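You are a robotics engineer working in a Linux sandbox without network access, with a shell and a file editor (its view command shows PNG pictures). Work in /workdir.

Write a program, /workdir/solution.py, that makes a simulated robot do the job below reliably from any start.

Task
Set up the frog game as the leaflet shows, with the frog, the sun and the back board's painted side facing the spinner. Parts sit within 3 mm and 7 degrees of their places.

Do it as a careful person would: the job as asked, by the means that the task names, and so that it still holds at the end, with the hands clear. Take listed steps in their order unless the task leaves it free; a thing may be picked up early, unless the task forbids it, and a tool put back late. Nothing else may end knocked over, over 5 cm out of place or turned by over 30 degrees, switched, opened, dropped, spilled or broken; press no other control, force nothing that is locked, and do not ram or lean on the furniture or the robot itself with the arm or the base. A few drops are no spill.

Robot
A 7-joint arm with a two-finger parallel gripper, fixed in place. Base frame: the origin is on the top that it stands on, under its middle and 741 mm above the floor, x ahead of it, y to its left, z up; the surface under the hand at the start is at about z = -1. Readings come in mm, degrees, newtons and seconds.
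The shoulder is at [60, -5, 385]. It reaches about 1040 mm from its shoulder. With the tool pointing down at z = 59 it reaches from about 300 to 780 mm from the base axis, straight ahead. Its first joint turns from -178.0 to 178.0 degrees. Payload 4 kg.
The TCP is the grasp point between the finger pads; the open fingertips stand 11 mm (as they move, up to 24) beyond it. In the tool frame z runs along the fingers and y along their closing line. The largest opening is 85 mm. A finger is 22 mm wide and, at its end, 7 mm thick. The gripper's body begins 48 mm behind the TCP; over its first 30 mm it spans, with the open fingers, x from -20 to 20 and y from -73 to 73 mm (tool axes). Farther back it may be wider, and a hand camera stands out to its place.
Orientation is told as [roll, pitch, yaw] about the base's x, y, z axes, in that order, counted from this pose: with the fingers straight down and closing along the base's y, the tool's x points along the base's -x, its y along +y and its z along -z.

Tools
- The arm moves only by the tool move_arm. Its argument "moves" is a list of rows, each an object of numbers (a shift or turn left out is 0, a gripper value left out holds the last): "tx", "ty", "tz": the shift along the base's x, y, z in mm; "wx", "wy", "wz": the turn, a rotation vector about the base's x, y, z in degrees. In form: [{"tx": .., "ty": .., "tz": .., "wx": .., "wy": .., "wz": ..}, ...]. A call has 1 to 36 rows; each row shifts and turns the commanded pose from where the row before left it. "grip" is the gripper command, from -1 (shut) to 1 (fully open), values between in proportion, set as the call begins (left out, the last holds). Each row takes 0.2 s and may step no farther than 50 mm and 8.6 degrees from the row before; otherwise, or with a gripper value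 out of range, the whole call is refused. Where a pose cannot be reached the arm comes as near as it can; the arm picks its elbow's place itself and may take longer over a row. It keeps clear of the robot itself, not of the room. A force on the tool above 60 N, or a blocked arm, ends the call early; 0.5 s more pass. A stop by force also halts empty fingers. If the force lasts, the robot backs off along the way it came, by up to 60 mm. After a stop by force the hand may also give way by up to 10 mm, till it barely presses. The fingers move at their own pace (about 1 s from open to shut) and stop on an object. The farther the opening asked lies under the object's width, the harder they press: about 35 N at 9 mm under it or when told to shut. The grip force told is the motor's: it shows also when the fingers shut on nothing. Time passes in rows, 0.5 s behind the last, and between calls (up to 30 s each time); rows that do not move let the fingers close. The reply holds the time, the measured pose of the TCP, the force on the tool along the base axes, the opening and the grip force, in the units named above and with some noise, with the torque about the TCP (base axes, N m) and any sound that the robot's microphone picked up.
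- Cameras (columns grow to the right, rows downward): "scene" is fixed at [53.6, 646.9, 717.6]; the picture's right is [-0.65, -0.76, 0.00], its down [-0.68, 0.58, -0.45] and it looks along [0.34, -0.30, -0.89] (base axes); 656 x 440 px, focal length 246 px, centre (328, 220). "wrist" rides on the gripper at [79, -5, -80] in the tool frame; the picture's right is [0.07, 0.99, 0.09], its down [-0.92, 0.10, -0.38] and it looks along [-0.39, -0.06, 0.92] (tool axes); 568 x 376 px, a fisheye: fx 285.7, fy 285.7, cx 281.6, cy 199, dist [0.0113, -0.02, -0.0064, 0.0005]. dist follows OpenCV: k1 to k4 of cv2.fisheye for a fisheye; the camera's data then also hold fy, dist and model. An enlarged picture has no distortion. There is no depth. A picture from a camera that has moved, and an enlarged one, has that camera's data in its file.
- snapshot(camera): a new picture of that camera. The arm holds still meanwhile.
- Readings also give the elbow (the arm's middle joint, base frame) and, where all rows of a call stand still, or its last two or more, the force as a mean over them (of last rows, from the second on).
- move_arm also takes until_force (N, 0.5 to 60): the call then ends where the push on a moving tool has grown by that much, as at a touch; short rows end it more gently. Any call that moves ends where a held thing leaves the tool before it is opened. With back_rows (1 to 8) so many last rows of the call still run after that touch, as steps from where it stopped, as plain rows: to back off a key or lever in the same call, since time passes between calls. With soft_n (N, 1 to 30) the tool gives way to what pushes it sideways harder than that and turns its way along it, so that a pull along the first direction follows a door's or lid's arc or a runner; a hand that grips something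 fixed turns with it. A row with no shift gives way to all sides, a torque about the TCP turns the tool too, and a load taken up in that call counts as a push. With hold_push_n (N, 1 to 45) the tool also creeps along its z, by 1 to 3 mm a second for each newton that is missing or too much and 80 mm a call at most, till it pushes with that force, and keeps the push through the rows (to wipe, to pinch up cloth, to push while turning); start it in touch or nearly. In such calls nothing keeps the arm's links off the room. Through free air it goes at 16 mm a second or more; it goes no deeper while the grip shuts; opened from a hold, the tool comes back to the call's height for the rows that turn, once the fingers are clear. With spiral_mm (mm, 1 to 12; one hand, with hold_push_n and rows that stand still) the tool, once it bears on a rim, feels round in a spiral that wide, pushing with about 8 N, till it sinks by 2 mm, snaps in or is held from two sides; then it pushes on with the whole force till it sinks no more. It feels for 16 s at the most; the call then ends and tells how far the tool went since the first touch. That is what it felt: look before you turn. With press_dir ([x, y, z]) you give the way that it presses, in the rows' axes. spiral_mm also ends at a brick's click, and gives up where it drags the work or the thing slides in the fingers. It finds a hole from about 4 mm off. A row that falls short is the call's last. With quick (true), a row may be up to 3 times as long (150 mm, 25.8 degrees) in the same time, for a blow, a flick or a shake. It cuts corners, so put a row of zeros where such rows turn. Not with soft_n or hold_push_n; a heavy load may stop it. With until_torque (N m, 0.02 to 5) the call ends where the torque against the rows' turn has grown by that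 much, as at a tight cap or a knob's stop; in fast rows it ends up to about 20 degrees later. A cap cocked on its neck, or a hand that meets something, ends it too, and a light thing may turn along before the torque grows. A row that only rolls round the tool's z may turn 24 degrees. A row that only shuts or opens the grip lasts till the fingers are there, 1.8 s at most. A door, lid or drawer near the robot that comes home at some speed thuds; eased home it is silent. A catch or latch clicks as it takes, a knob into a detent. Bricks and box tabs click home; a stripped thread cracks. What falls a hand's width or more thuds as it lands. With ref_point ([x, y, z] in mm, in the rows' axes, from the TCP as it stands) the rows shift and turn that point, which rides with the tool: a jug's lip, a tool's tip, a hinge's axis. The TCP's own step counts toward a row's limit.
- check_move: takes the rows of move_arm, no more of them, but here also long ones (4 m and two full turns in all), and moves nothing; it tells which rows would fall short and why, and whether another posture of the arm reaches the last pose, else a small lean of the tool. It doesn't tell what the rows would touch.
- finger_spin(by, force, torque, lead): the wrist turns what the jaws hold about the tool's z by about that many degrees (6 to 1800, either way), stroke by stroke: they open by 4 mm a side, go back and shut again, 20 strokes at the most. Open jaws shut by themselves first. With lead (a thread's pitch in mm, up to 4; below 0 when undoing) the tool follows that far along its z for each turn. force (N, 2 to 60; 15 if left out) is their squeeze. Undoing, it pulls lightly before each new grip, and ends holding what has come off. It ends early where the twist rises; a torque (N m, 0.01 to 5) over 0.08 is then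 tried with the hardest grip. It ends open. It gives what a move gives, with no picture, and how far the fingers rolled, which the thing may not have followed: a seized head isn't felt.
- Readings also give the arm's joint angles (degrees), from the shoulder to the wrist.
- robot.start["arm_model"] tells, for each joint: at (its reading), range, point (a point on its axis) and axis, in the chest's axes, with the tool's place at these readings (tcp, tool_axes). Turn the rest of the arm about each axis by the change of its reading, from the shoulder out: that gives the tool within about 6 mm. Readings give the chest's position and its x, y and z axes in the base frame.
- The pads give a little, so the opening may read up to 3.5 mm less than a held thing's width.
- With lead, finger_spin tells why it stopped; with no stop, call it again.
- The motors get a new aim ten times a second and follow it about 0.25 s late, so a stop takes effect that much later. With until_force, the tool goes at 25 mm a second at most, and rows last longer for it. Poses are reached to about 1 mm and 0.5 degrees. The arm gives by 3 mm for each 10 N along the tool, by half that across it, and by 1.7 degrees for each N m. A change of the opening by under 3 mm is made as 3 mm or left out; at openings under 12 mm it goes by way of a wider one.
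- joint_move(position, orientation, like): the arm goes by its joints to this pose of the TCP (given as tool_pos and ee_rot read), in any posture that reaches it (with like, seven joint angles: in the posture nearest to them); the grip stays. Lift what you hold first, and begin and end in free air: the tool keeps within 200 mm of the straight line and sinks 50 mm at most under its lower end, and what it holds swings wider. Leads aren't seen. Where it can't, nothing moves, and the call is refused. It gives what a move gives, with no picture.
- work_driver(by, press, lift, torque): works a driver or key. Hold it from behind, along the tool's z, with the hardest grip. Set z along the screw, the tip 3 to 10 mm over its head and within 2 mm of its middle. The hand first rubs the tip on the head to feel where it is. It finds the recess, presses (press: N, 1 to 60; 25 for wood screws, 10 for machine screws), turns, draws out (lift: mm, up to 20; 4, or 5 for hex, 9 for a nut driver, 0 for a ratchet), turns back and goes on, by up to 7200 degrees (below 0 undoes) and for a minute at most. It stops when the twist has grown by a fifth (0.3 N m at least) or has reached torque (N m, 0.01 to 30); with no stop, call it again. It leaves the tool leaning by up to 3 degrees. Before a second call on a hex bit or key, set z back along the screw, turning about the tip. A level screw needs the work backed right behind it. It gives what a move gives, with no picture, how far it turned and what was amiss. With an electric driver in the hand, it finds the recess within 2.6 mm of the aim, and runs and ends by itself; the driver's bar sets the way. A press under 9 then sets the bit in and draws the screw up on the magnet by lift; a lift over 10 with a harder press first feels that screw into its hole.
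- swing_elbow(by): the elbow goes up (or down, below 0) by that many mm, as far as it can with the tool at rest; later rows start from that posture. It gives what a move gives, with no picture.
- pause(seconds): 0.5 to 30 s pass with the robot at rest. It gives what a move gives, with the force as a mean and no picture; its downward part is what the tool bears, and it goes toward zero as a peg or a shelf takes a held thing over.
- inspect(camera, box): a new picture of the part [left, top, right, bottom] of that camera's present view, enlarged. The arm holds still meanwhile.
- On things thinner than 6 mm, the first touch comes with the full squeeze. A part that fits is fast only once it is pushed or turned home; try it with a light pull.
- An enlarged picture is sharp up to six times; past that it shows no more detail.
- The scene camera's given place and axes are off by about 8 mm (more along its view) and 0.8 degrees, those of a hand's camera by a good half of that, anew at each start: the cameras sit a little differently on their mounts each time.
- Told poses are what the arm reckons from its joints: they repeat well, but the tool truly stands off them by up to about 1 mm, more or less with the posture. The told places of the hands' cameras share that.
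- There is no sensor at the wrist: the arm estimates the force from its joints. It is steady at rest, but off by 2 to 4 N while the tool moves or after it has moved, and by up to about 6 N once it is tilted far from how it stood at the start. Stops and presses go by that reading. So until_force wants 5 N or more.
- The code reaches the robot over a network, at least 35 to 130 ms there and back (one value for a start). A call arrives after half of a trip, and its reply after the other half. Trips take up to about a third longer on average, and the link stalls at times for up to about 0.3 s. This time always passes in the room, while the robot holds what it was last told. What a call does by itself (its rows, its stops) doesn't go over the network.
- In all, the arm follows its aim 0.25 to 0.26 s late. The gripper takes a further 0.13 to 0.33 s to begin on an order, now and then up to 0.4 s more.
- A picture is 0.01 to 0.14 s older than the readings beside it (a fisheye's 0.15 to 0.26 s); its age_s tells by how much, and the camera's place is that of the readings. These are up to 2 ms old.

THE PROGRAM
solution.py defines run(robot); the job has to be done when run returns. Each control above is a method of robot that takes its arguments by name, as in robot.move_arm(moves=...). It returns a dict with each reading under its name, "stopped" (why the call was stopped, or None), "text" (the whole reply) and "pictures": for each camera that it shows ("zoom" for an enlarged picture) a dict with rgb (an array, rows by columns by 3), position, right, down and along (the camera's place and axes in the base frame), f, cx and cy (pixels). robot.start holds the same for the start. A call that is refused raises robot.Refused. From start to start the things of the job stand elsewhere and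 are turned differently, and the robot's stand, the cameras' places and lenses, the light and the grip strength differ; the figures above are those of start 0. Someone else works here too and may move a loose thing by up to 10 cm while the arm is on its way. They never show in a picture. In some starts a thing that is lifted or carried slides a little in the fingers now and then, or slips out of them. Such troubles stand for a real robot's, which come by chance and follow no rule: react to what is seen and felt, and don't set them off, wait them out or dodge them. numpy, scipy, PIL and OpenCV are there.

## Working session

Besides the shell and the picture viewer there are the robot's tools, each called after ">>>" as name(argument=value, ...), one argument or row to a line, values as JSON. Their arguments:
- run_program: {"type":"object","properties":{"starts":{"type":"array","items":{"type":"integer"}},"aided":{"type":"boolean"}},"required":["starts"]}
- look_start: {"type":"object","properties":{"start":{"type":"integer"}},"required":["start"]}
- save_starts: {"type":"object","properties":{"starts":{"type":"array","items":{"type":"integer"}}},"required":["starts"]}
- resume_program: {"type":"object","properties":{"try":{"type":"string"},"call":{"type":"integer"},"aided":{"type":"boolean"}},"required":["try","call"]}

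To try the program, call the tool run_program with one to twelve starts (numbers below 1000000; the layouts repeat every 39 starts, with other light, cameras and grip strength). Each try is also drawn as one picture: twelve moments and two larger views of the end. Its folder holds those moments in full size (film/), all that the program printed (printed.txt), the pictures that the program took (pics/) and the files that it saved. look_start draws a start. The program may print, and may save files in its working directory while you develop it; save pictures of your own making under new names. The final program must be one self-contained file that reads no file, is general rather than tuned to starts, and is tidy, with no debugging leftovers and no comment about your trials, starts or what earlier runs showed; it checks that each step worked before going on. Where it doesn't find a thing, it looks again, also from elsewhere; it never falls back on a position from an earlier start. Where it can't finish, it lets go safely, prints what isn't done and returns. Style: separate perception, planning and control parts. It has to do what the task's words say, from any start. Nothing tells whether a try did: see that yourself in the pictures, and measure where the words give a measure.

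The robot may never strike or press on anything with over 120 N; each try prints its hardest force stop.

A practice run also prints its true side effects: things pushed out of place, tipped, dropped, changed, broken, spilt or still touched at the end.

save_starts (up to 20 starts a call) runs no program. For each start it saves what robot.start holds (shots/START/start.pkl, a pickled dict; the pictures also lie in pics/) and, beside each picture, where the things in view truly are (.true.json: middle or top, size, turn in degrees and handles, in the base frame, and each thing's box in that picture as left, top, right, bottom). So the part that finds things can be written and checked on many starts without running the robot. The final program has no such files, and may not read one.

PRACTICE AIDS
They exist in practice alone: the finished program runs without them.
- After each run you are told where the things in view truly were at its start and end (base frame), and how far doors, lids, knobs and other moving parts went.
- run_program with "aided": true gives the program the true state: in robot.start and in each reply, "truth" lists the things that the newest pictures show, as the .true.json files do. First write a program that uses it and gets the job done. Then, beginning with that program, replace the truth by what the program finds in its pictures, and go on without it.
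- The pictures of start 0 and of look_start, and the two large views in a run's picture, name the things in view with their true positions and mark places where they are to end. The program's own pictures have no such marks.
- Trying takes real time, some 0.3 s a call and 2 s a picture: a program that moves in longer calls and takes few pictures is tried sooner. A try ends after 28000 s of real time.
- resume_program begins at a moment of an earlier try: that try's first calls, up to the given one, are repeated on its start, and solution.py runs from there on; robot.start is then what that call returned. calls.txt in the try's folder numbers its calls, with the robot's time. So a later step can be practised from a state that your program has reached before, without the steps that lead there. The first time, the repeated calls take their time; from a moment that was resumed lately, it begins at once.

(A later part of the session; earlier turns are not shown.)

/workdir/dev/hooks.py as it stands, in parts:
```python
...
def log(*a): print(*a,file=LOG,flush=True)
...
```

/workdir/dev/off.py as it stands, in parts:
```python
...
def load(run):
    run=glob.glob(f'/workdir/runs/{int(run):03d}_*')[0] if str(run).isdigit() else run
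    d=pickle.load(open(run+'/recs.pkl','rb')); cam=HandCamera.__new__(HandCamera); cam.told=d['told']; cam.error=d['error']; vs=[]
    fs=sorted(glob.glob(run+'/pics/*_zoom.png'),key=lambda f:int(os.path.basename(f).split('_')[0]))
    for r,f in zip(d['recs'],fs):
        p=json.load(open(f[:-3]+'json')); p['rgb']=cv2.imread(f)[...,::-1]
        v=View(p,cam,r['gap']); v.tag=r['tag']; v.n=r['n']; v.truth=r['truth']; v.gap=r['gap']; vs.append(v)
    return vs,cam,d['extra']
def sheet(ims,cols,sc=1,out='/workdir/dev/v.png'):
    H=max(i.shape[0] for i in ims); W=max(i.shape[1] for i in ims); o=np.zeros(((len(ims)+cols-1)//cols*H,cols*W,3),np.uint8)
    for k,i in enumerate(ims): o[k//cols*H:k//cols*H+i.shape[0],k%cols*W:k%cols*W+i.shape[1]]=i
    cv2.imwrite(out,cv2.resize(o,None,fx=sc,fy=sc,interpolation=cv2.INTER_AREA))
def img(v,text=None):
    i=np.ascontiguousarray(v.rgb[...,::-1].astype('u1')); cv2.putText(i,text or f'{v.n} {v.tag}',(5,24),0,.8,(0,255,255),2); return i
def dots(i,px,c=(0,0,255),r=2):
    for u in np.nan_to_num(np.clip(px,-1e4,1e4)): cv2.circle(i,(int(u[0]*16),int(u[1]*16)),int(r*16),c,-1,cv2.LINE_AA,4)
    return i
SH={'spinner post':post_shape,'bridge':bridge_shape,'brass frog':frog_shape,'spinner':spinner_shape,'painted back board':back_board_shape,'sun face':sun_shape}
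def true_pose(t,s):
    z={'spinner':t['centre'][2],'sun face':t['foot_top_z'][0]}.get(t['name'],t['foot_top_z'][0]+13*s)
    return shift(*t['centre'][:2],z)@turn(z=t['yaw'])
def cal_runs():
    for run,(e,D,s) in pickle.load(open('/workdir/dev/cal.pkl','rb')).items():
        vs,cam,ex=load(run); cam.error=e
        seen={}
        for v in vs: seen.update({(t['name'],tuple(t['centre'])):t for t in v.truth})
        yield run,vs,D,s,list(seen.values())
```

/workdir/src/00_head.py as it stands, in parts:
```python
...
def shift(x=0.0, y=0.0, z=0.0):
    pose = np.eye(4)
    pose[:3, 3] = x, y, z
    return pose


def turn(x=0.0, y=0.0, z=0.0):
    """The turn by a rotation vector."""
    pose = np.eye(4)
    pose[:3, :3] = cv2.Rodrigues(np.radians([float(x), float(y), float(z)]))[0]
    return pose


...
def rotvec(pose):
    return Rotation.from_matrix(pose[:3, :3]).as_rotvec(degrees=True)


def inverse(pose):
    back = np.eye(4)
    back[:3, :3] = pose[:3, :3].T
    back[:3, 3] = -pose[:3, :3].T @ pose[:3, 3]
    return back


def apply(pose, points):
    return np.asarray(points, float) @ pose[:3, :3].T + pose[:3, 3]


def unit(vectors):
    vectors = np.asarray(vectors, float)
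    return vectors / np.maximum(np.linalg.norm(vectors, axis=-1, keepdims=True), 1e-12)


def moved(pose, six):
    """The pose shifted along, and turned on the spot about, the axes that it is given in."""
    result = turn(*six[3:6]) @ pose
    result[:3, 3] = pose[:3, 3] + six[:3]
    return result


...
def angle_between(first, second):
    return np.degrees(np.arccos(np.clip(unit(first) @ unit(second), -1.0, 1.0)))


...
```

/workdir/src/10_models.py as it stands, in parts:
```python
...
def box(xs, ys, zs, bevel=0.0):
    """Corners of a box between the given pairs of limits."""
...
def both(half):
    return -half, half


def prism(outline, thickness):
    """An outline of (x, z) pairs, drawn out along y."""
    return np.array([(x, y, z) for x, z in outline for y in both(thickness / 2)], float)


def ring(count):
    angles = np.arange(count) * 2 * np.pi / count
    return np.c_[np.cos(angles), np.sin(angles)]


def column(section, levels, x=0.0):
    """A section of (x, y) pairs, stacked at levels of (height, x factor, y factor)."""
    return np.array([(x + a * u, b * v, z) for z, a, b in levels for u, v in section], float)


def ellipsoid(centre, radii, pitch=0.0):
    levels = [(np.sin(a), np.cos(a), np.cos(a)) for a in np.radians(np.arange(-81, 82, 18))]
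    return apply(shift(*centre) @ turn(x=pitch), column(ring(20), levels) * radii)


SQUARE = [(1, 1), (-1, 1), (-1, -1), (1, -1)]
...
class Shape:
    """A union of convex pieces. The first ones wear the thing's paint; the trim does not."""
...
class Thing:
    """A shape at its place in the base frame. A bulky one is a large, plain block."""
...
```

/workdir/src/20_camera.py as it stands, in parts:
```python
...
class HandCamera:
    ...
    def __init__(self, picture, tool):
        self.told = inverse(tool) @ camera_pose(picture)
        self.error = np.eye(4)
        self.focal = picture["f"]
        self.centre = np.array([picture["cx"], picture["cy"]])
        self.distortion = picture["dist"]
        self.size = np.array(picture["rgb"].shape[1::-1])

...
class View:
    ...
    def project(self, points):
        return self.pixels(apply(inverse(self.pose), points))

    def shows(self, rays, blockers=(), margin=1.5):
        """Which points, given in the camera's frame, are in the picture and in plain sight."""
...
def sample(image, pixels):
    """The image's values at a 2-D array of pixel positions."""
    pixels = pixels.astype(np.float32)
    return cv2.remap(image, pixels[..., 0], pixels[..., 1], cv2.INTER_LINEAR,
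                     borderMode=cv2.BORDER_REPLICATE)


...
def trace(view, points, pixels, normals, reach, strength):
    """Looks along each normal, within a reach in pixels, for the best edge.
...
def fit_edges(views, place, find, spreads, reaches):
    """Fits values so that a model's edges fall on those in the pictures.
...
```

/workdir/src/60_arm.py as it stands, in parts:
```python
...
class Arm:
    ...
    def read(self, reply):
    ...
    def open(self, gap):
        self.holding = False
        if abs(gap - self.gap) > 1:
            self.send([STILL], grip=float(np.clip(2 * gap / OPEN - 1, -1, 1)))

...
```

View /workdir/dev/v.png

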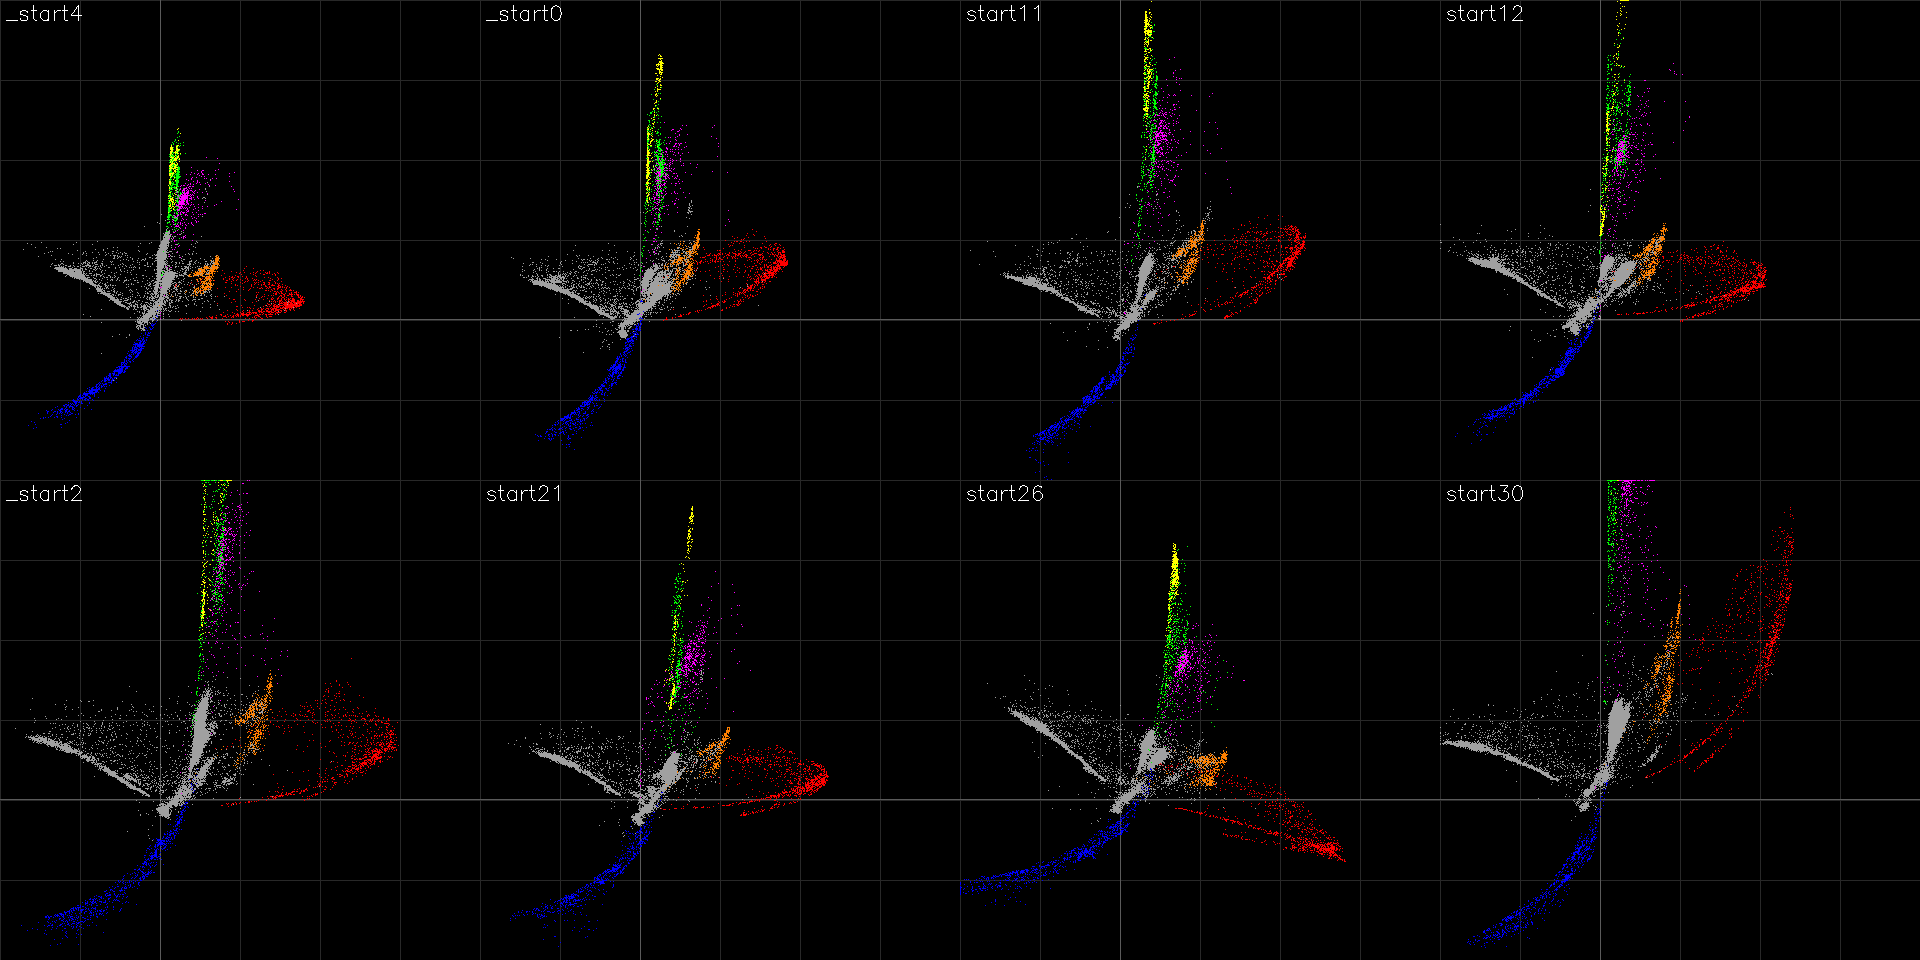

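```bash
cd /workdir/dev && python3 - <<'E'
import json,glob,numpy as np
def tr(s):
    o={}
    for f in glob.glob(f'/workdir/shots/{s}/**/*.true.json',recursive=True):
        d=json.load(open(f)); d=d if isinstance(d,list) else d.get('things',d)
        for t in d: o[(t['name'],tuple(t['centre']))]=t
    return list(o.values())
for s in (0,39): print(s,[(t['name'][:9],t['centre'],t['yaw'],t['size'][0]) for t in tr(s) if t['name'] in('spinner','sun face','frog game deck')])
names=set()
for s in range(39):
    T=tr(s); names|={t['name'] for t in T}
    d=[t for t in T if 'deck' in t['name']]
    if not d: print(s,'no deck'); continue
    z=d[0]['foot_top_z'][0]
    odd=[(t['name'],t['foot_top_z'][0]-z,t['tilt']) for t in T if t['tilt']>0 or (t['name'] in('spinner post','bridge','brass frog','painted back board') and not 1.5<t['foot_top_z'][0]-z<5) or (t['name'] in('spinner','sun face') and not 13<t['foot_top_z'][0]-z<19)]
    if odd: print(s,odd)
print(names)
E
cat > t1.py <<'E'
from off import *
ims=[]
for run in sorted(glob.glob('/workdir/runs/01[12]_*')):
    vs,cam,ex=load(run)
    ims+=[img(vs[0],run[-7:]),img(vs[1])]
sheet(ims,6,0.5)
E
python3 t1.py
```

```text
0 [('frog game', [294.0, 418.0, 28.0], -87.0, 276.0), ('spinner', [250.0, 135.0, 31.0], -173.0, 94.0), ('sun face', [357.0, 177.0, 50.0], 80.0, 53.0)]
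39 [('frog game', [294.0, 418.0, 28.0], -87.0, 276.0), ('spinner', [250.0, 135.0, 31.0], -173.0, 94.0), ('sun face', [357.0, 177.0, 50.0], 80.0, 53.0)]
11 [('spinner post', 0.0, 0)]
{'bridge', 'spinner', 'spinner post', 'frog game deck', 'sun face', 'frog game leaflet', 'spinner board', 'frog board', 'brass frog', 'painted back board'}
```

View /workdir/dev/v.png

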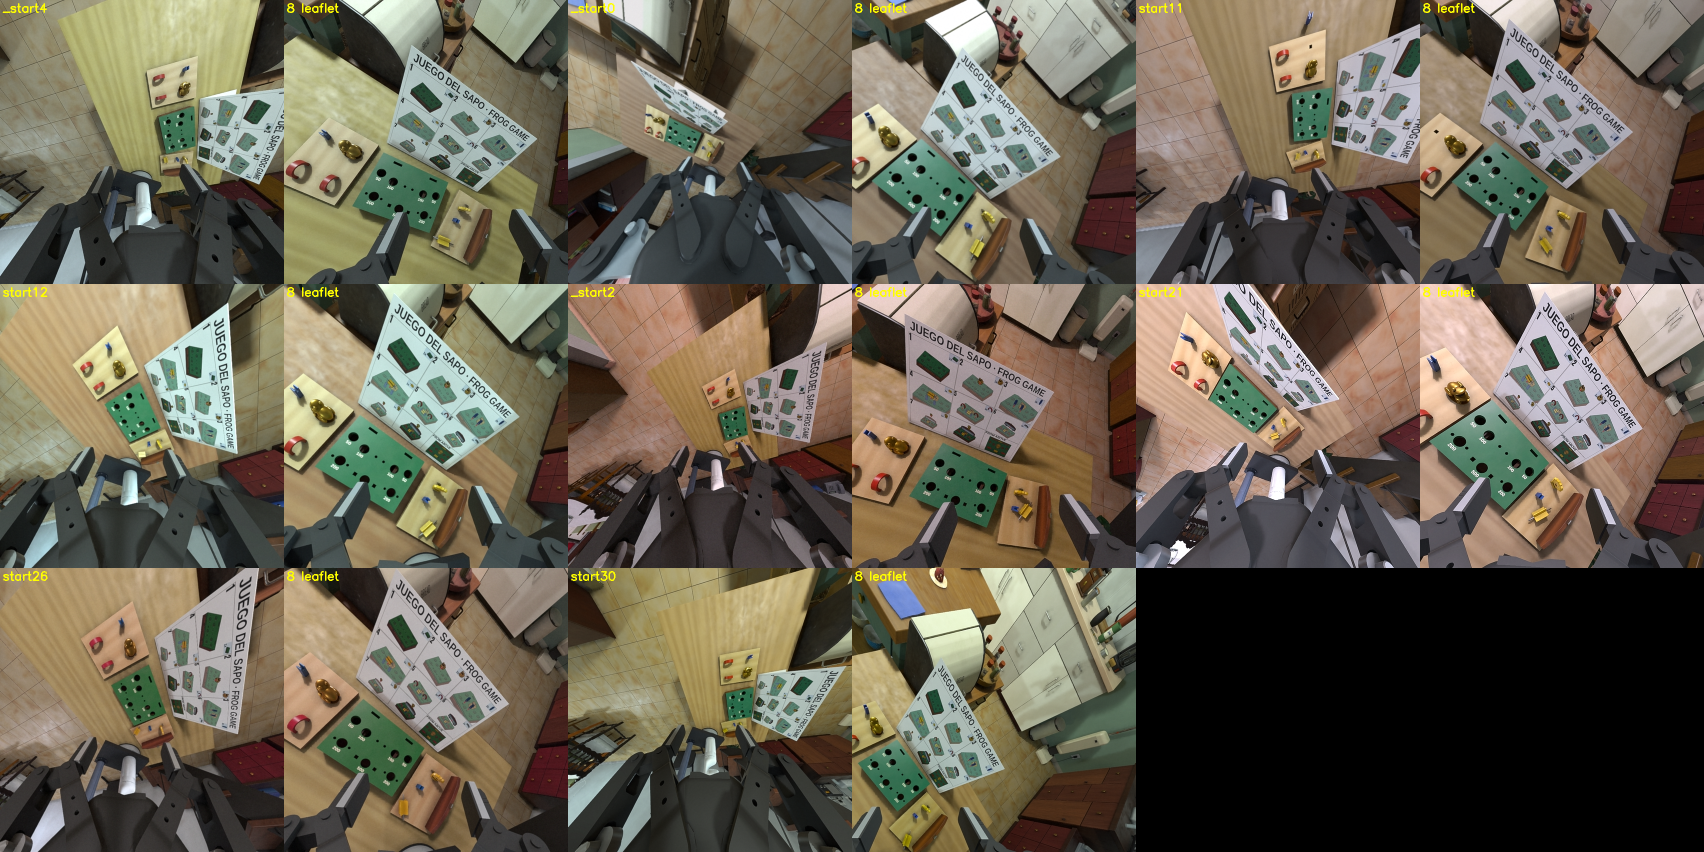

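```bash
cd /workdir && cat > src/30_parts.py <<'E'
# ======================================================================================
# Perception: the parts
# ======================================================================================

def chroma(view):
    """How red and how yellow each pixel is, whatever its brightness."""
    red, green, blue = np.moveaxis(np.log(cv2.GaussianBlur(view.rgb, (0, 0), 1.0) + 8), -1, 0)
    return red - green, green - blue


def ramp(values, start, end):
    return np.clip((values - start) / (end - start), 0, 1)


def wood_colour(views):
    """The most red and yellow that the bare wood of the table and the trays shows."""
    return np.percentile([chroma(view) for view in views], 90, axis=(0, 2, 3))


def paint_map(view, paint):
    """How surely each pixel wears a paint, from 0 to 1."""
    if paint not in view.paints:
        redness, yellowness = chroma(view)
        redder, yellower = redness - view.camera.wood[0], yellowness - view.camera.wood[1]
        maps = {"blue": ramp(-redness - yellowness, 0.25, 0.5) * ramp(-yellowness, 0.05, 0.18),
                "red": ramp(redder, 0.22, 0.42),
                "gold": ramp(yellower - 2.5 * np.maximum(redder - 0.05, 0), 0.06, 0.24)
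                * ramp(redder, -0.45, -0.3)}
        maps["brown"] = ramp(redder, 0.0, 0.08) * ramp(redder, 0.5, 0.36) * (1 - maps["gold"])
        view.paints[paint] = maps[paint].astype(np.float32)
    return view.paints[paint]


def silhouette(shape, pixels, size, count):
    """The mask of a shape's first pieces, given the pixels of its corners."""
    mask = np.zeros(size[::-1], np.uint8)
    fine = np.round(np.clip(pixels, -4000, 4000) * 16).astype(np.int32)
    for first, last in zip(shape.starts[:count], shape.starts[1:]):
        cv2.fillConvexPoly(mask, cv2.convexHull(fine[first:last]), 1, shift=4)
    return mask


def outline(shape, view, pose, count):
    """Points of the shape on the outline of its first pieces, and the outward normals there."""
    pixels = view.pixels(apply(pose, shape.corners))
    spacing = max(3.0, min(np.ptp(pixels, axis=0).max(), 700) / 70)
    points, normals = [], []
    for first, last in zip(shape.starts[:count], shape.starts[1:]):
        loop = first + cv2.convexHull(pixels[first:last].astype(np.float32), returnPoints=False)[:, 0]
        ends = np.c_[loop, np.roll(loop, -1)]
        sides = pixels[ends[:, 1]] - pixels[ends[:, 0]]
        marks = np.r_[0, np.cumsum(np.minimum(np.linalg.norm(sides, axis=1), 2000))]
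        along = np.interp(np.arange(spacing / 2, marks[-1], spacing), marks, np.arange(len(marks)))
        side = along.astype(int)
        start, end = shape.corners[ends[side].T]
        points.append(start + (end - start) * (along - side)[:, None])
        normals.append(unit(sides[side, ::-1] * [1, -1]))
    points, normals = np.vstack(points), np.vstack(normals)
    if not len(points):
        return points, normals
    beyond = view.pixels(apply(pose, points))[:, None] + normals[:, None] * [[2.0], [4.0]]
    outer = ~sample(silhouette(shape, pixels, view.size, count), beyond).any(axis=1)
    return points[outer], normals[outer]


def part_edges(view, pose, reach, part, count, blockers):
    """Picture edges along a part's outline; those with its paint on the inside count most."""
    def strength(view, lines):
        colours = np.sqrt(sample(view.rgb, lines) + 8)
        contrast = np.linalg.norm(gaussian_filter1d(colours, 2.2, axis=1, order=1), axis=2) / 0.06
        paint = np.pad(sample(paint_map(view, part.kind.paint), lines), ((0, 0), (6, 6)), "edge")
        return contrast * (0.5 + paint[:, :-12]) * (1 - 0.8 * paint[:, 12:])

    points, normals = outline(part.shape, view, pose, count)
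    rays = apply(pose, points)
    seen = view.shows(rays, blockers)
    depth = max(apply(pose, part.shape.middle)[2], 80)
    return trace(view, points[seen], view.pixels(rays[seen]), normals[seen],
                 max(2.5, reach * view.focal / depth), strength)


def fit_part(part, views, pose, blockers, upright, reaches=(5, 3, 2, 1.2, 0.7)):
    """A part's pose near a guess, and the fit. An upright part's pegs are out of sight."""
    middle = shift(*part.shape.middle)
    cameras = [inverse(view.pose) for view in views]

    def placed(values):
        return moved(pose @ middle, values) @ inverse(middle)

    count = part.shape.unsunk if upright else len(part.shape.pieces)
    tilt = 0.01 if upright else 12
    fit = fit_edges(views, lambda values, i: cameras[i] @ placed(values),
                    functools.partial(part_edges, part=part, count=count, blockers=blockers),
                    [6, 6, 6, tilt, tilt, 12], reaches)
    return placed(fit.values), fit


def paint_spots(views, paint, size, low, high, blockers):
    """Places in a box where the views agree on a paint, the clearest first."""
    axes = [np.arange(start, end + 1, 7.0) for start, end in zip(low, high)]
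    points = np.stack(np.meshgrid(*axes, indexing="ij"), axis=-1).reshape(-1, 3)
    levels, witnesses = np.zeros(len(points)), np.zeros(len(points))
    for view in views:
        rays = apply(inverse(view.pose), points)
        seen = view.shows(rays, blockers)
        if seen.any():
            blur = size / 4 * view.focal / np.median(rays[seen, 2])
            columns, rows = view.pixels(rays[seen]).astype(int).T
            levels[seen] += np.log(cv2.GaussianBlur(paint_map(view, paint), (0, 0), blur)[rows, columns] + 0.01)
            witnesses += seen
    levels = np.exp(levels / np.maximum(witnesses, 1)) * np.minimum(witnesses, 2) / 2
    spots = []
    while levels.max() > 0.12 and len(spots) < 6:
        spots.append(points[levels.argmax()])
        levels[np.hypot(*(points - spots[-1])[:, :2].T) < 1.3 * size] = 0
    return spots


class Window:
    """A small, coarse copy of a view's paint map around a spot, for matching silhouettes."""
    HALF, PATTERN = 52, 28

    def __init__(self, view, part, spot, blockers):
        self.view, self.shape, self.spot = view, part.shape, spot
        self.from_base = inverse(view.pose)
        ray = apply(self.from_base, spot)
        self.step = part.shape.radius / 22 * view.focal * np.linalg.norm(ray) / ray[2] ** 2
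        self.centre = view.pixels(ray)
        ticks = np.arange(-self.HALF, self.HALF + 1) * self.step
        pixels = self.centre + np.dstack(np.meshgrid(ticks, ticks))
        rays = np.dstack([(pixels - view.centre) / view.focal, np.ones(pixels.shape[:2])])
        near = unit(rays.reshape(-1, 3)) * (np.linalg.norm(ray) - min(part.shape.radius, 40))
        seen = view.shows(near, blockers).reshape(pixels.shape[:2])
        paint = cv2.GaussianBlur(paint_map(view, part.kind.paint), (0, 0), 0.4 * self.step)
        self.paint = (sample(paint, pixels) - 0.5) * seen
        self.weight = seen[self.HALF - 12:self.HALF + 13, self.HALF - 12:self.HALF + 13].mean()

    def offsets(self, points):
        return (self.view.pixels(apply(self.from_base, self.spot + points)) - self.centre) / self.step

    def match(self, corners):
        """For each shift, how well paint inside and none around fits the turned shape."""
        size = 2 * self.PATTERN + 1
        fine = silhouette(self.shape, 3 * (self.offsets(corners) + self.PATTERN) + 1,
                          (3 * size, 3 * size), self.shape.painted)
        inside = cv2.resize(fine.astype(np.float32), (size, size), interpolation=cv2.INTER_AREA)
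        around = cv2.dilate(inside, np.ones((7, 7))) - inside
        pattern = inside / max(inside.sum(), 1) - around / max(around.sum(), 1)
        return cv2.matchTemplate(self.paint, pattern, cv2.TM_CCORR)


def match_part(part, views, spot, attitudes, blockers):
    """For each attitude the best place near a spot, as (likeness, pose), the best first."""
    facing = [view for view in views if angle_between(view.pose[:3, 2], spot - view.pose[:3, 3]) < 60]
    windows = [Window(view, part, spot, blockers) for view in facing]
    windows = [window for window in windows if window.weight > 0.3]
    if not windows:
        return []
    ticks = np.linspace(-0.8, 0.8, 21) * part.shape.radius
    shifts = np.array(list(itertools.product(ticks, ticks, np.linspace(-24, 24, 21))))
    lookups = []
    for window in windows:
        span = window.HALF - window.PATTERN
        lookups.append((window.offsets(shifts) + span).astype(np.float32).reshape(441, 21, 2))
    weight = sum(window.weight for window in windows)
    matches = []
    for turned in attitudes:
        corners = apply(turned, part.shape.corners - part.shape.middle)
        likeness = sum(cv2.remap(window.match(corners), lookup, None, cv2.INTER_LINEAR)
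                       for window, lookup in zip(windows, lookups))
        pose = shift(*(spot + shifts[likeness.argmax()])) @ turned @ shift(*-part.shape.middle)
        matches.append((likeness.max() / weight, pose))
    return sorted(matches, key=lambda match: -match[0])


E
python3 - <<'E'
p='/workdir/src/20_camera.py'; s=open(p).read()
s=s.replace('''        self.error = np.eye(4)
''','''        self.error = np.eye(4)
        self.wood = None
''')
open(p,'w').write(s)
p='/workdir/dev/off.py'; s=open(p).read()
s=s.replace("cam.error=e\n","cam.error=e; cam.wood=wood_colour([v for v in vs if v.tag=='tray'])\n")
s+='''
from types import SimpleNamespace as NS
PAINT={'spinner post':'blue','bridge':'red','brass frog':'gold','spinner':'gold','painted back board':'brown','sun face':'gold'}
def overlay(v,part,P,count,i=None,blockers=(),r=1.3):
    i=img(v) if i is None else i; pose=inverse(v.pose)@P
    pts,n=outline(part.shape,v,pose,count); rays=apply(pose,pts); return dots(i,v.pixels(rays)[v.shows(rays,blockers)],(0,255,0),r)
'''
open(p,'w').write(s)
E
cd dev && cat > t5.py <<'E'
from off import *
out={}; ims=[]
for run,vs,D,s,tr in cal_runs():
    print(run[-8:],vs[0].camera.wood)
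    for t in tr:
        if t['name'] not in SH: continue
        part=NS(shape=SH[t['name']](s),kind=NS(paint=PAINT[t['name']])); P0=true_pose(t,s)
        V=[v for v in vs if v.tag==t['name'] and np.linalg.norm(v.project(t['centre'])-284)<150]
        if not V: continue
        bl=[Thing(SH[q['name']](s),true_pose(q,s)) for q in tr if q['name'] in SH and q is not t]
        t0=time.time(); P,fit=fit_part(part,V,P0,bl,True)
        d=inverse(P0)@P
        print(f"  {t['name'][:12]:12s}",len(V),d[:3,3].round(1),round(rotvec(d)[2],1),round(fit.support,2),fit.sought,round(time.time()-t0,2))
        out[run,t['name'],tuple(t['centre'])]=P
        if run.endswith('start12'): ims+=[overlay(v,part,P,part.shape.unsunk,blockers=bl) for v in V[:3 if 'frog' in t['name'] or 'sun' in t['name'] else 1]]
sheet(ims,4,0.85); pickle.dump(out,open('poses.pkl','wb'))
E
python3 t5.py
```

```text
1_start4 [0.05 0.45]
  spinner post 3 [-0.3 -0.3  0.9] -0.5 0.93 624 0.07
  spinner post 3 [0.6 0.3 0.7] -0.3 0.99 636 0.07
  spinner      3 [0.1 0.7 0.1] -0.0 0.77 660 0.06
  bridge       3 [ 0.2 -0.3  0.6] -0.2 0.87 778 0.07
  bridge       3 [0.3 0.1 0.4] -0.2 0.89 786 0.07
  brass frog   3 [ 0.1 -0.3  1.1] 0.8 0.58 642 0.07
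  painted back 3 [0.1 0.1 0.7] -0.4 0.77 488 0.05
  sun face     3 [-0.5 -0.  -0.1] 0.6 0.91 840 0.08
2_start0 [0.15 0.27]
  spinner post 3 [ 0.  -0.5  0.5] 0.3 0.97 616 0.06
  spinner post 3 [-0.2  1.   0.5] 0.1 0.92 595 0.06
  spinner      3 [-0.1  0.9 -0.1] -0.3 0.7 463 0.05
  bridge       3 [-0.1 -0.2  0.3] 0.6 0.84 738 0.07
  bridge       3 [ 0.1 -0.4  0.4] 0.6 0.87 777 0.07
  brass frog   3 [ 0.5 -0.2  0.8] 0.7 0.55 676 0.07
  painted back 3 [-0.7 -0.7 -0.2] 0.4 0.71 476 0.05
  sun face     3 [-0.8 -0.1  0.2] -0.1 0.82 720 0.08
_start11 [0.18 0.35]
  spinner post 3 [-0.   0.1 -0.4] 0.3 0.99 588 0.06
  spinner post 2 [0.  0.6 0.6] -0.0 0.97 421 0.05
  spinner      3 [-0.2 -0.2  0.4] -0.2 0.84 608 0.06
  bridge       2 [-0.2 -0.1  0.3] 0.1 0.81 475 0.05
  bridge       3 [ 0.3 -0.4  0.2] -0.1 0.88 705 0.07
  brass frog   3 [ 0.1 -0.7  0.9] 1.0 0.68 651 0.07
  painted back 3 [ 0.3 -0.1  0.4] 0.2 0.81 533 0.05
  sun face     3 [0.4 0.1 0.8] -0.1 0.91 745 0.08
_start12 [0.18 0.35]
  spinner post 3 [ 0.5 -0.1 -0.3] -0.3 0.98 631 0.06
  spinner post 3 [ 0.6 -0.3 -0.6] -0.2 0.97 632 0.07
  spinner      3 [-0.1  0.2 -0.9] 0.1 0.72 579 0.05
  bridge       3 [ 0.1 -0.4 -0.5] -0.5 0.88 762 0.07
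  bridge       3 [ 0.5  0.6 -0. ] -0.4 0.83 716 0.07
  brass frog   3 [-0.6 -1.2 -0. ] -0.4 0.6 685 0.07
  painted back 3 [ 0.6  1.  -0.7] -0.3 0.79 524 0.05
  sun face     3 [ 0.4  0.3 -0.4] -0.1 0.88 660 0.07
2_start2 [0.28 0.55]
  spinner post 3 [ 0.2  0.1 -0.6] 0.1 0.98 620 0.06
  spinner post 3 [-0.2 -0.3 -0.6] -0.1 0.93 621 0.07
  spinner      3 [ 0.7  0.5 -0.5] -0.4 0.76 575 0.06
  bridge       3 [-0.4 -0.1 -0.6] 0.5 0.9 752 0.07
  bridge       3 [ 0.2  0.  -0.6] 0.3 0.9 719 0.07
  brass frog   3 [ 0.3 -0.4  0.2] -0.7 0.64 699 0.07
  painted back 3 [-0.4 -0.1 -1. ] 0.4 0.88 554 0.05
  sun face     3 [-0.2  0.4 -1.4] -0.3 0.88 728 0.07
_start21 [0.22 0.26]
  spinner post 3 [-0.1 -0.3 -0.7] 0.3 0.97 624 0.06
  spinner post 3 [-0.2 -0.1 -0.2] -0.8 0.93 582 0.06
  spinner      3 [0.5 0.4 0.4] -0.5 0.78 595 0.05
  bridge       3 [ 0.2  0.7 -1. ] 0.4 0.85 731 0.06
  bridge       3 [-0.2 -0.6 -0.9] -0.1 0.88 709 0.06
  brass frog   3 [-0.2 -0.8 -0.2] -0.7 0.54 687 0.07
  painted back 3 [-0.1 -0.4 -0.9] 0.1 0.96 464 0.04
  sun face     3 [ 0.6 -0.3 -0.8] 0.3 0.82 680 0.07
_start26 [0.25 0.4 ]
  spinner post 3 [-0.9 -0.9  0.1] -0.5 1.0 581 0.06
  spinner post 3 [0.2 0.1 0.1] -0.5 0.91 646 0.06
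  spinner      3 [ 0.  -1.1 -0.2] 0.4 0.84 605 0.05
  bridge       3 [ 0.8 -0.5 -0.2] 0.6 0.88 719 0.06
  bridge       3 [-0.9  0.5 -0.1] 0.3 0.78 762 0.07
  brass frog   3 [ 1.4 -1.5  0.8] 0.3 0.61 680 0.07
  painted back 3 [-0.5  0.6  0.1] 0.2 0.52 518 0.05
  sun face     3 [-0.4 -0.6 -0.8] -0.3 0.83 683 0.07
_start30 [0.16 0.54]
  spinner post 3 [-0.2  0.2  0.1] -0.3 0.98 610 0.06
  spinner post 3 [ 0.3 -0.1 -0. ] -0.3 0.98 639 0.07
  spinner      3 [ 0.6  0.7 -0.2] -0.3 0.76 568 0.06
  bridge       3 [ 0.3  0.3 -0.3] -0.0 0.88 768 0.07
  bridge       3 [ 0.4 -0.  -0.3] -0.1 0.9 765 0.07
  brass frog   3 [ 0.2 -0.7 -0.5] 0.0 0.55 634 0.07
  painted back 3 [-0.6  0.3 -0.1] -0.1 0.75 502 0.05
  sun face     3 [ 0.9  0.3 -0.4] 0.4 0.87 699 0.08
```

View /workdir/dev/v.png

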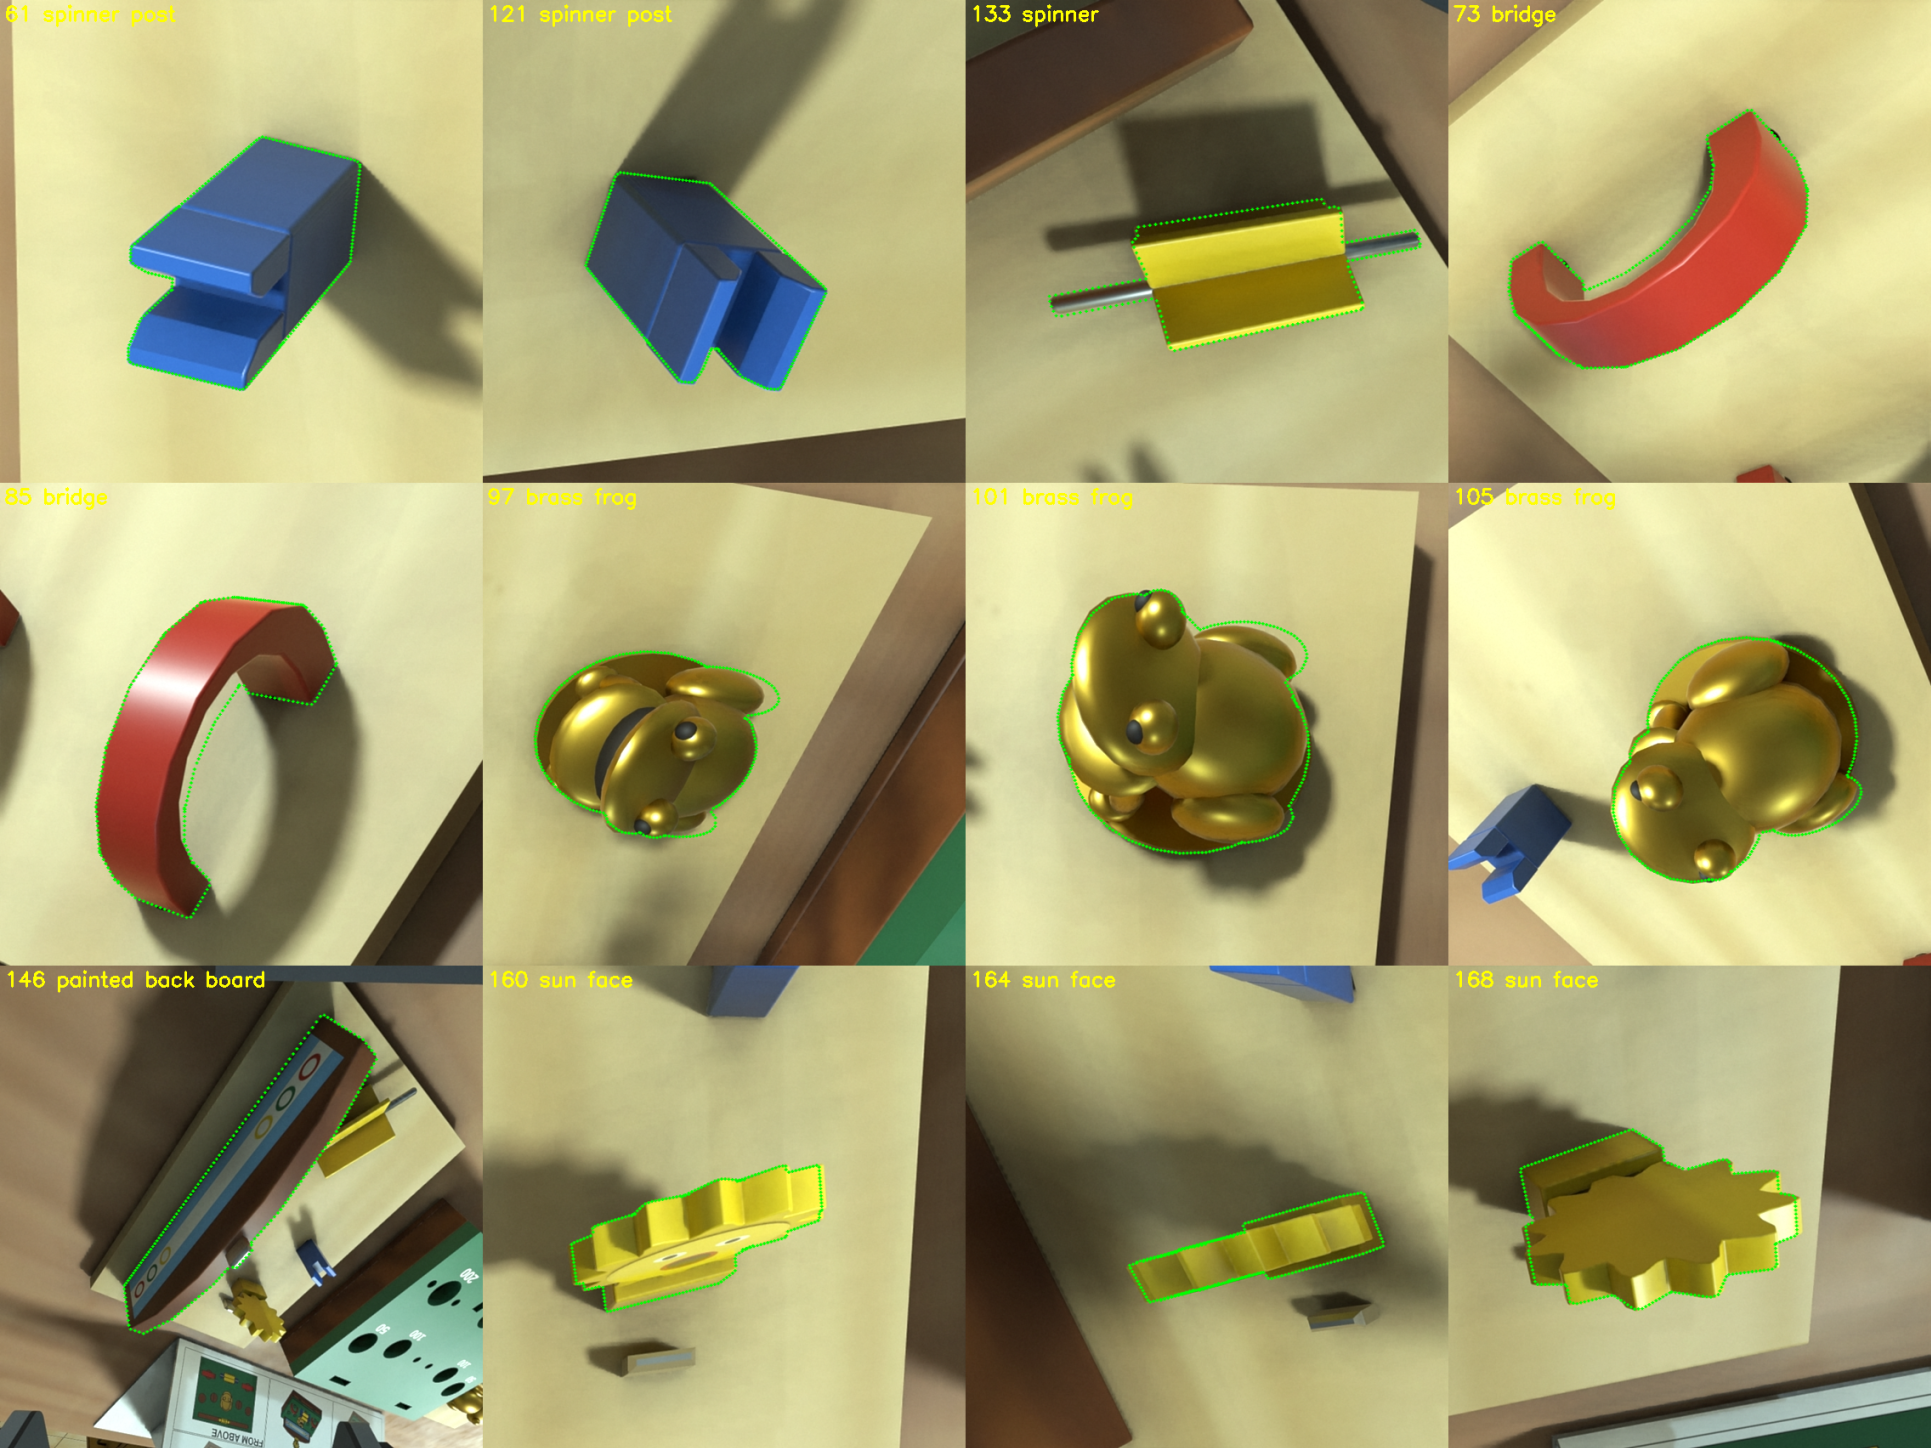

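```bash
cd /workdir/dev && cat > ba1.py <<'E'
from off import *
def frog(p,scale):
    painted=[column(ring(28),[(0,p[0],p[1]),(p[2],p[0],p[1])]),
      ellipsoid((0,p[3],p[4]),p[5:8],p[8]*4), ellipsoid((0,p[9],p[10]),p[11:14],p[14]*4), ellipsoid((0,p[15],p[16]),p[17:20],p[20]*4)]
    for side in both(1):
        painted+=[ellipsoid((side*p[21],p[22],p[23]),p[24:27],p[27]*4),ellipsoid((side*p[28],p[29],p[30]),[p[31]]*3),ellipsoid((side*p[32],p[33],p[34]),(p[35],p[36],p[37]),p[38]*4)]
    return Shape(painted,[ellipsoid((0,p[39],p[40]),p[41:44])],[],scale)
def bridge(p,scale):
    section=box((p[0],p[1]),both(p[2]),both(.5),.5)*[1,1,0]; sec2=box((p[4],p[5]),both(p[2]),both(.5),.5)*[1,1,0]
    joints=[section]+[apply(shift(z=p[3])@turn(y=-22.5*i),sec2 if 0<i<8 else section)  for i in range(9)]+[section*[-1,1,1]]
    joints=[joints[0]]+[(j-[0,0,p[3]])*[1,1,p[6]/20]+[0,0,p[3]] for j in joints[1:-1]]+[joints[-1]]
    return Shape([np.vstack(q) for q in zip(joints,joints[1:])],[],[],scale)
def post(p,scale):
    painted=[box(both(p[0]),both(p[1]),(0,p[2]),.5)]
    for side in both(1): painted.append(np.vstack([box(both(p[0]),(side*p[3],side*p[1]),(25,p[4]),.5),box(both(p[0]),(side*p[5],side*p[1]),(34,p[6]),.5)]))
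    return Shape(painted,[],[],scale)
def spinner(p,scale):
    return Shape([apply(turn(x=a),box(both(p[0]),both(p[1]),both(p[2]),.4)) for a in both(45)],[apply(turn(y=90),column(ring(12),[(z,p[3],p[3]) for z in both(p[4])]))],[],scale)
def board(p,scale):
    half=np.array([(p[0],0),(p[0],p[1]),(p[2],p[3]),(p[4],p[5])],float); inset=half-0.6*np.array([(1,-1),(1,.6),(.3,1),(.1,1)])
    panel=np.vstack([prism(np.vstack([h,h*[-1,1]]),t) for h,t in((half,p[6]-1.2),(inset,p[6]))])
    return Shape([panel],[column(SQUARE,[(p[5],p[7],p[8]),(p[9]-3,p[7],p[8]),(p[9],p[7]-p[10],p[8]-p[10])])],[],scale)
def sun(p,scale):
    c=shift(z=p[0]); ray=prism([(-p[1],p[2]),(p[1],p[2]),(p[3],p[4]),(-p[3],p[4]),(0,0)],p[5])
    return Shape([box(both(p[6]),both(p[7]),(0,p[8]),.5),apply(c,prism(ring(24)*p[9],p[5]))]+[apply(c@turn(y=30*i),ray) for i in range(12)],[],[],scale)
F={'brass frog':(frog,[26,32,4.5, 7,20.5,18,23,14.5,-7.5, -13,23,18.5,20,3.5,2.5, -9,38,18.5,19,6.5,-7.5, 19,11,13,6,14,9,0, 11,-8,44,5.3, 14,-16,13,3.6,3.6,10,0, -10,31,15,13,8]),
 'bridge':(bridge,[19.5,28.5,8,12,20,28.5,20]),'spinner post':(post,[7,8,26.5,3,35,5.3,38]),'spinner':(spinner,[23,18,1.4,2.2,44]),
 'painted back board':(board,[110,50,75,66,30,75,14,8,3,88,1.7]),'sun face':(sun,[39.5,5.2,19.3,.7,25,8,14,7,16,19.5])}
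poses=pickle.load(open('poses.pkl','rb'))
for name in sys.argv[1:] or F:
    f,p0=F[name]; p0=np.array(p0,float); p=p0.copy(); inst=[]
    for run,vs,D,s,tr in cal_runs():
        for t in tr:
            k=(run,t['name'],tuple(t['centre']))
            if t['name']==name and k in poses:
                inst.append(NS(s=s,P=poses[k],D=D,V=[v for v in vs if v.tag==name and np.linalg.norm(v.project(t['centre'])-284)<150],bl=[Thing(SH[q['name']](s),true_pose(q,s)) for q in tr if q['name'] in SH and q is not t]))
    for reach in (3,3,2,2,1.5,1.2,1,1,.7,.7,.7,.5,.5):
        H=np.eye(len(p))/9; g=(p-p0)/9; sup=[]
        for I in inst:
            part=NS(shape=f(p,I.s),kind=NS(paint=PAINT[name])); I.P,fit=fit_part(part,I.V,I.P,I.bl,True,(reach,)); sup.append(fit.support)
            C=part.shape.corners; dC=np.stack([(f(p+e,I.s).corners-C)/.01 for e in np.eye(len(p))*.01],-1)
            Js=[];rs=[]
            for v in I.V:
                pose=inverse(v.pose)@I.P; e=part_edges(v,pose,reach,part,part.shape.unsunk,I.bl)
                # recover (i,j,t) of each point from hull edges
                px=v.pixels(apply(pose,C)); E=[]
                for a,b in zip(part.shape.starts,part.shape.starts[1:]):
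                    l=a+cv2.convexHull(px[a:b].astype('f4'),returnPoints=False)[:,0]; E.append(np.c_[l,np.roll(l,-1)])
                E=np.vstack(E); A=C[E[:,0]]; B=C[E[:,1]]-A
                tt=np.clip(np.einsum('pej,ej->pe',e.points[:,None]-A,B)/np.maximum((B*B).sum(1),1e-9),0,1)
                k=np.linalg.norm(e.points[:,None]-A-tt[...,None]*B,axis=2).argmin(1); tt=tt[np.arange(len(k)),k][:,None,None]
                dP=dC[E[k,0]]*(1-tt)+dC[E[k,1]]*tt
                rays=apply(pose,e.points); gr=rays[:,2]/v.focal
                n3=np.c_[e.normals,-(e.normals*rays[:,:2]).sum(1)/rays[:,2]]@pose[:3,:3]
                rs.append(((v.pixels(rays)-e.pixels)*e.normals).sum(1)*gr)
                Js.append(np.c_[np.einsum('pj,pjk->pk',n3,dP),n3,np.cross(e.points,n3)[:,2]])
            J=np.vstack(Js); r=np.concatenate(rs); w=.2/((.25*reach)**2+r**2); HH=(J.T*w)@J; gg=(J.T*w)@r; n=len(p)
            K=HH[:n,n:]@np.linalg.inv(HH[n:,n:]); H+=HH[:n,:n]-K@HH[n:,:n]; g+=gg[:n]-K@gg[n:]
        p=p-np.linalg.solve(H,g)
    print(name,np.round(sup,2)); print('  ',p.round(2).tolist()); print('   sd',np.sqrt(np.diag(np.linalg.inv(H))).round(1)); print('   z/s',np.round([(I.P[2,3]-I.D[2,3])/I.s+55 for I in inst],1))
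E
python3 ba1.py
```

```text
brass frog [0.96 0.95 0.97 0.98 0.96 0.92 0.94 0.98]
   [25.89, 32.4, 5.83, 6.64, 20.76, 18.32, 24.94, 13.41, -6.61, -16.2, 22.62, 19.12, 17.02, 2.38, 2.43, -10.96, 38.98, 19.1, 18.02, 1.66, -8.09, 18.6, 11.18, 13.97, 6.82, 14.83, 9.13, -3.97, 10.91, -8.27, 44.38, 5.73, 14.0, -16.0, 13.0, 3.6, 3.6, 10.0, 0.0, -10.0, 31.0, 15.0, 13.0, 8.0]
   sd [0.  0.  0.2 0.4 0.6 0.3 0.3 0.7 0.3 0.2 0.2 0.1 0.2 1.8 0.3 0.  0.1 0.  0.1 0.6 0.1 0.  0.1 0.1 0.1 0.1 0.2 0.1 0.1 0.1 0.1 0.1 3.  3.  3.  3.  3.  3.  3.  3.  3.  3.  3.  3. ]
   z/s [14.9 15.4 15.3 15.1 15.6 15.4 15.5 14.9]
bridge [0.91 0.94 0.9  0.92 0.91 0.94 0.92 0.91 0.93 0.94 0.93 0.93 0.93 0.87 0.92 0.93]
   [19.62, 28.46, 7.93, 11.42, 23.15, 28.43, 20.17]
   sd [0.  0.  0.  0.1 0.  0.  0. ]
   z/s [16.4 16.1 16.6 16.6 16.5 16.3 16.2 16.7 16.4 16.4 16.1 16.4 16.3 15.9 16.3 16.2]
spinner post [0.94 1.   1.   0.91 0.99 1.   1.   0.97 1.   0.99 1.   0.96 1.   0.87 1.   1.  ]
   [6.98, 7.96, 25.53, 2.9, 34.43, 5.31, 38.21]
   sd [0.  0.  0.  0.  0.1 0.  0. ]
   z/s [16.1 15.9 16.2 16.1 12.9 16.1 15.8 15.5 15.8 15.8 15.9 16.4 16.1 16.2 16.  15.9]
spinner [0.89 0.87 0.98 0.96 0.96 0.98 0.94 0.98]
   [23.43, 17.9, 1.5, 2.1, 43.6]
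   sd [0. 0. 0. 0. 0.]
   z/s [29.6 29.7 29.8 29.1 29.7 29.9 30.2 29.5]
painted back board [0.91 0.85 0.94 0.94 0.93 0.92 0.84 0.95]
   [109.91, 48.51, 75.72, 64.44, 29.6, 73.87, 13.22, 7.56, 2.17, 87.66, 2.05]
   sd [0.  0.1 0.4 0.1 0.4 0.1 0.  0.1 0.2 0.3 0.1]
   z/s [17.3 17.1 17.3 17.  17.1 17.4 17.1 17.6]
sun face [0.98 0.9  0.98 1.   0.99 0.97 0.8  0.99]
   [39.66, 9.0, 13.06, 0.37, 25.84, 8.13, 13.99, 6.99, 15.91, 20.04]
   sd [0.1 0.8 1.2 0.  0.  0.  0.  0.  0.1 0.1]
   z/s [15.6 15.9 16.  15.4 15.1 15.8 15.7 15.4]
```

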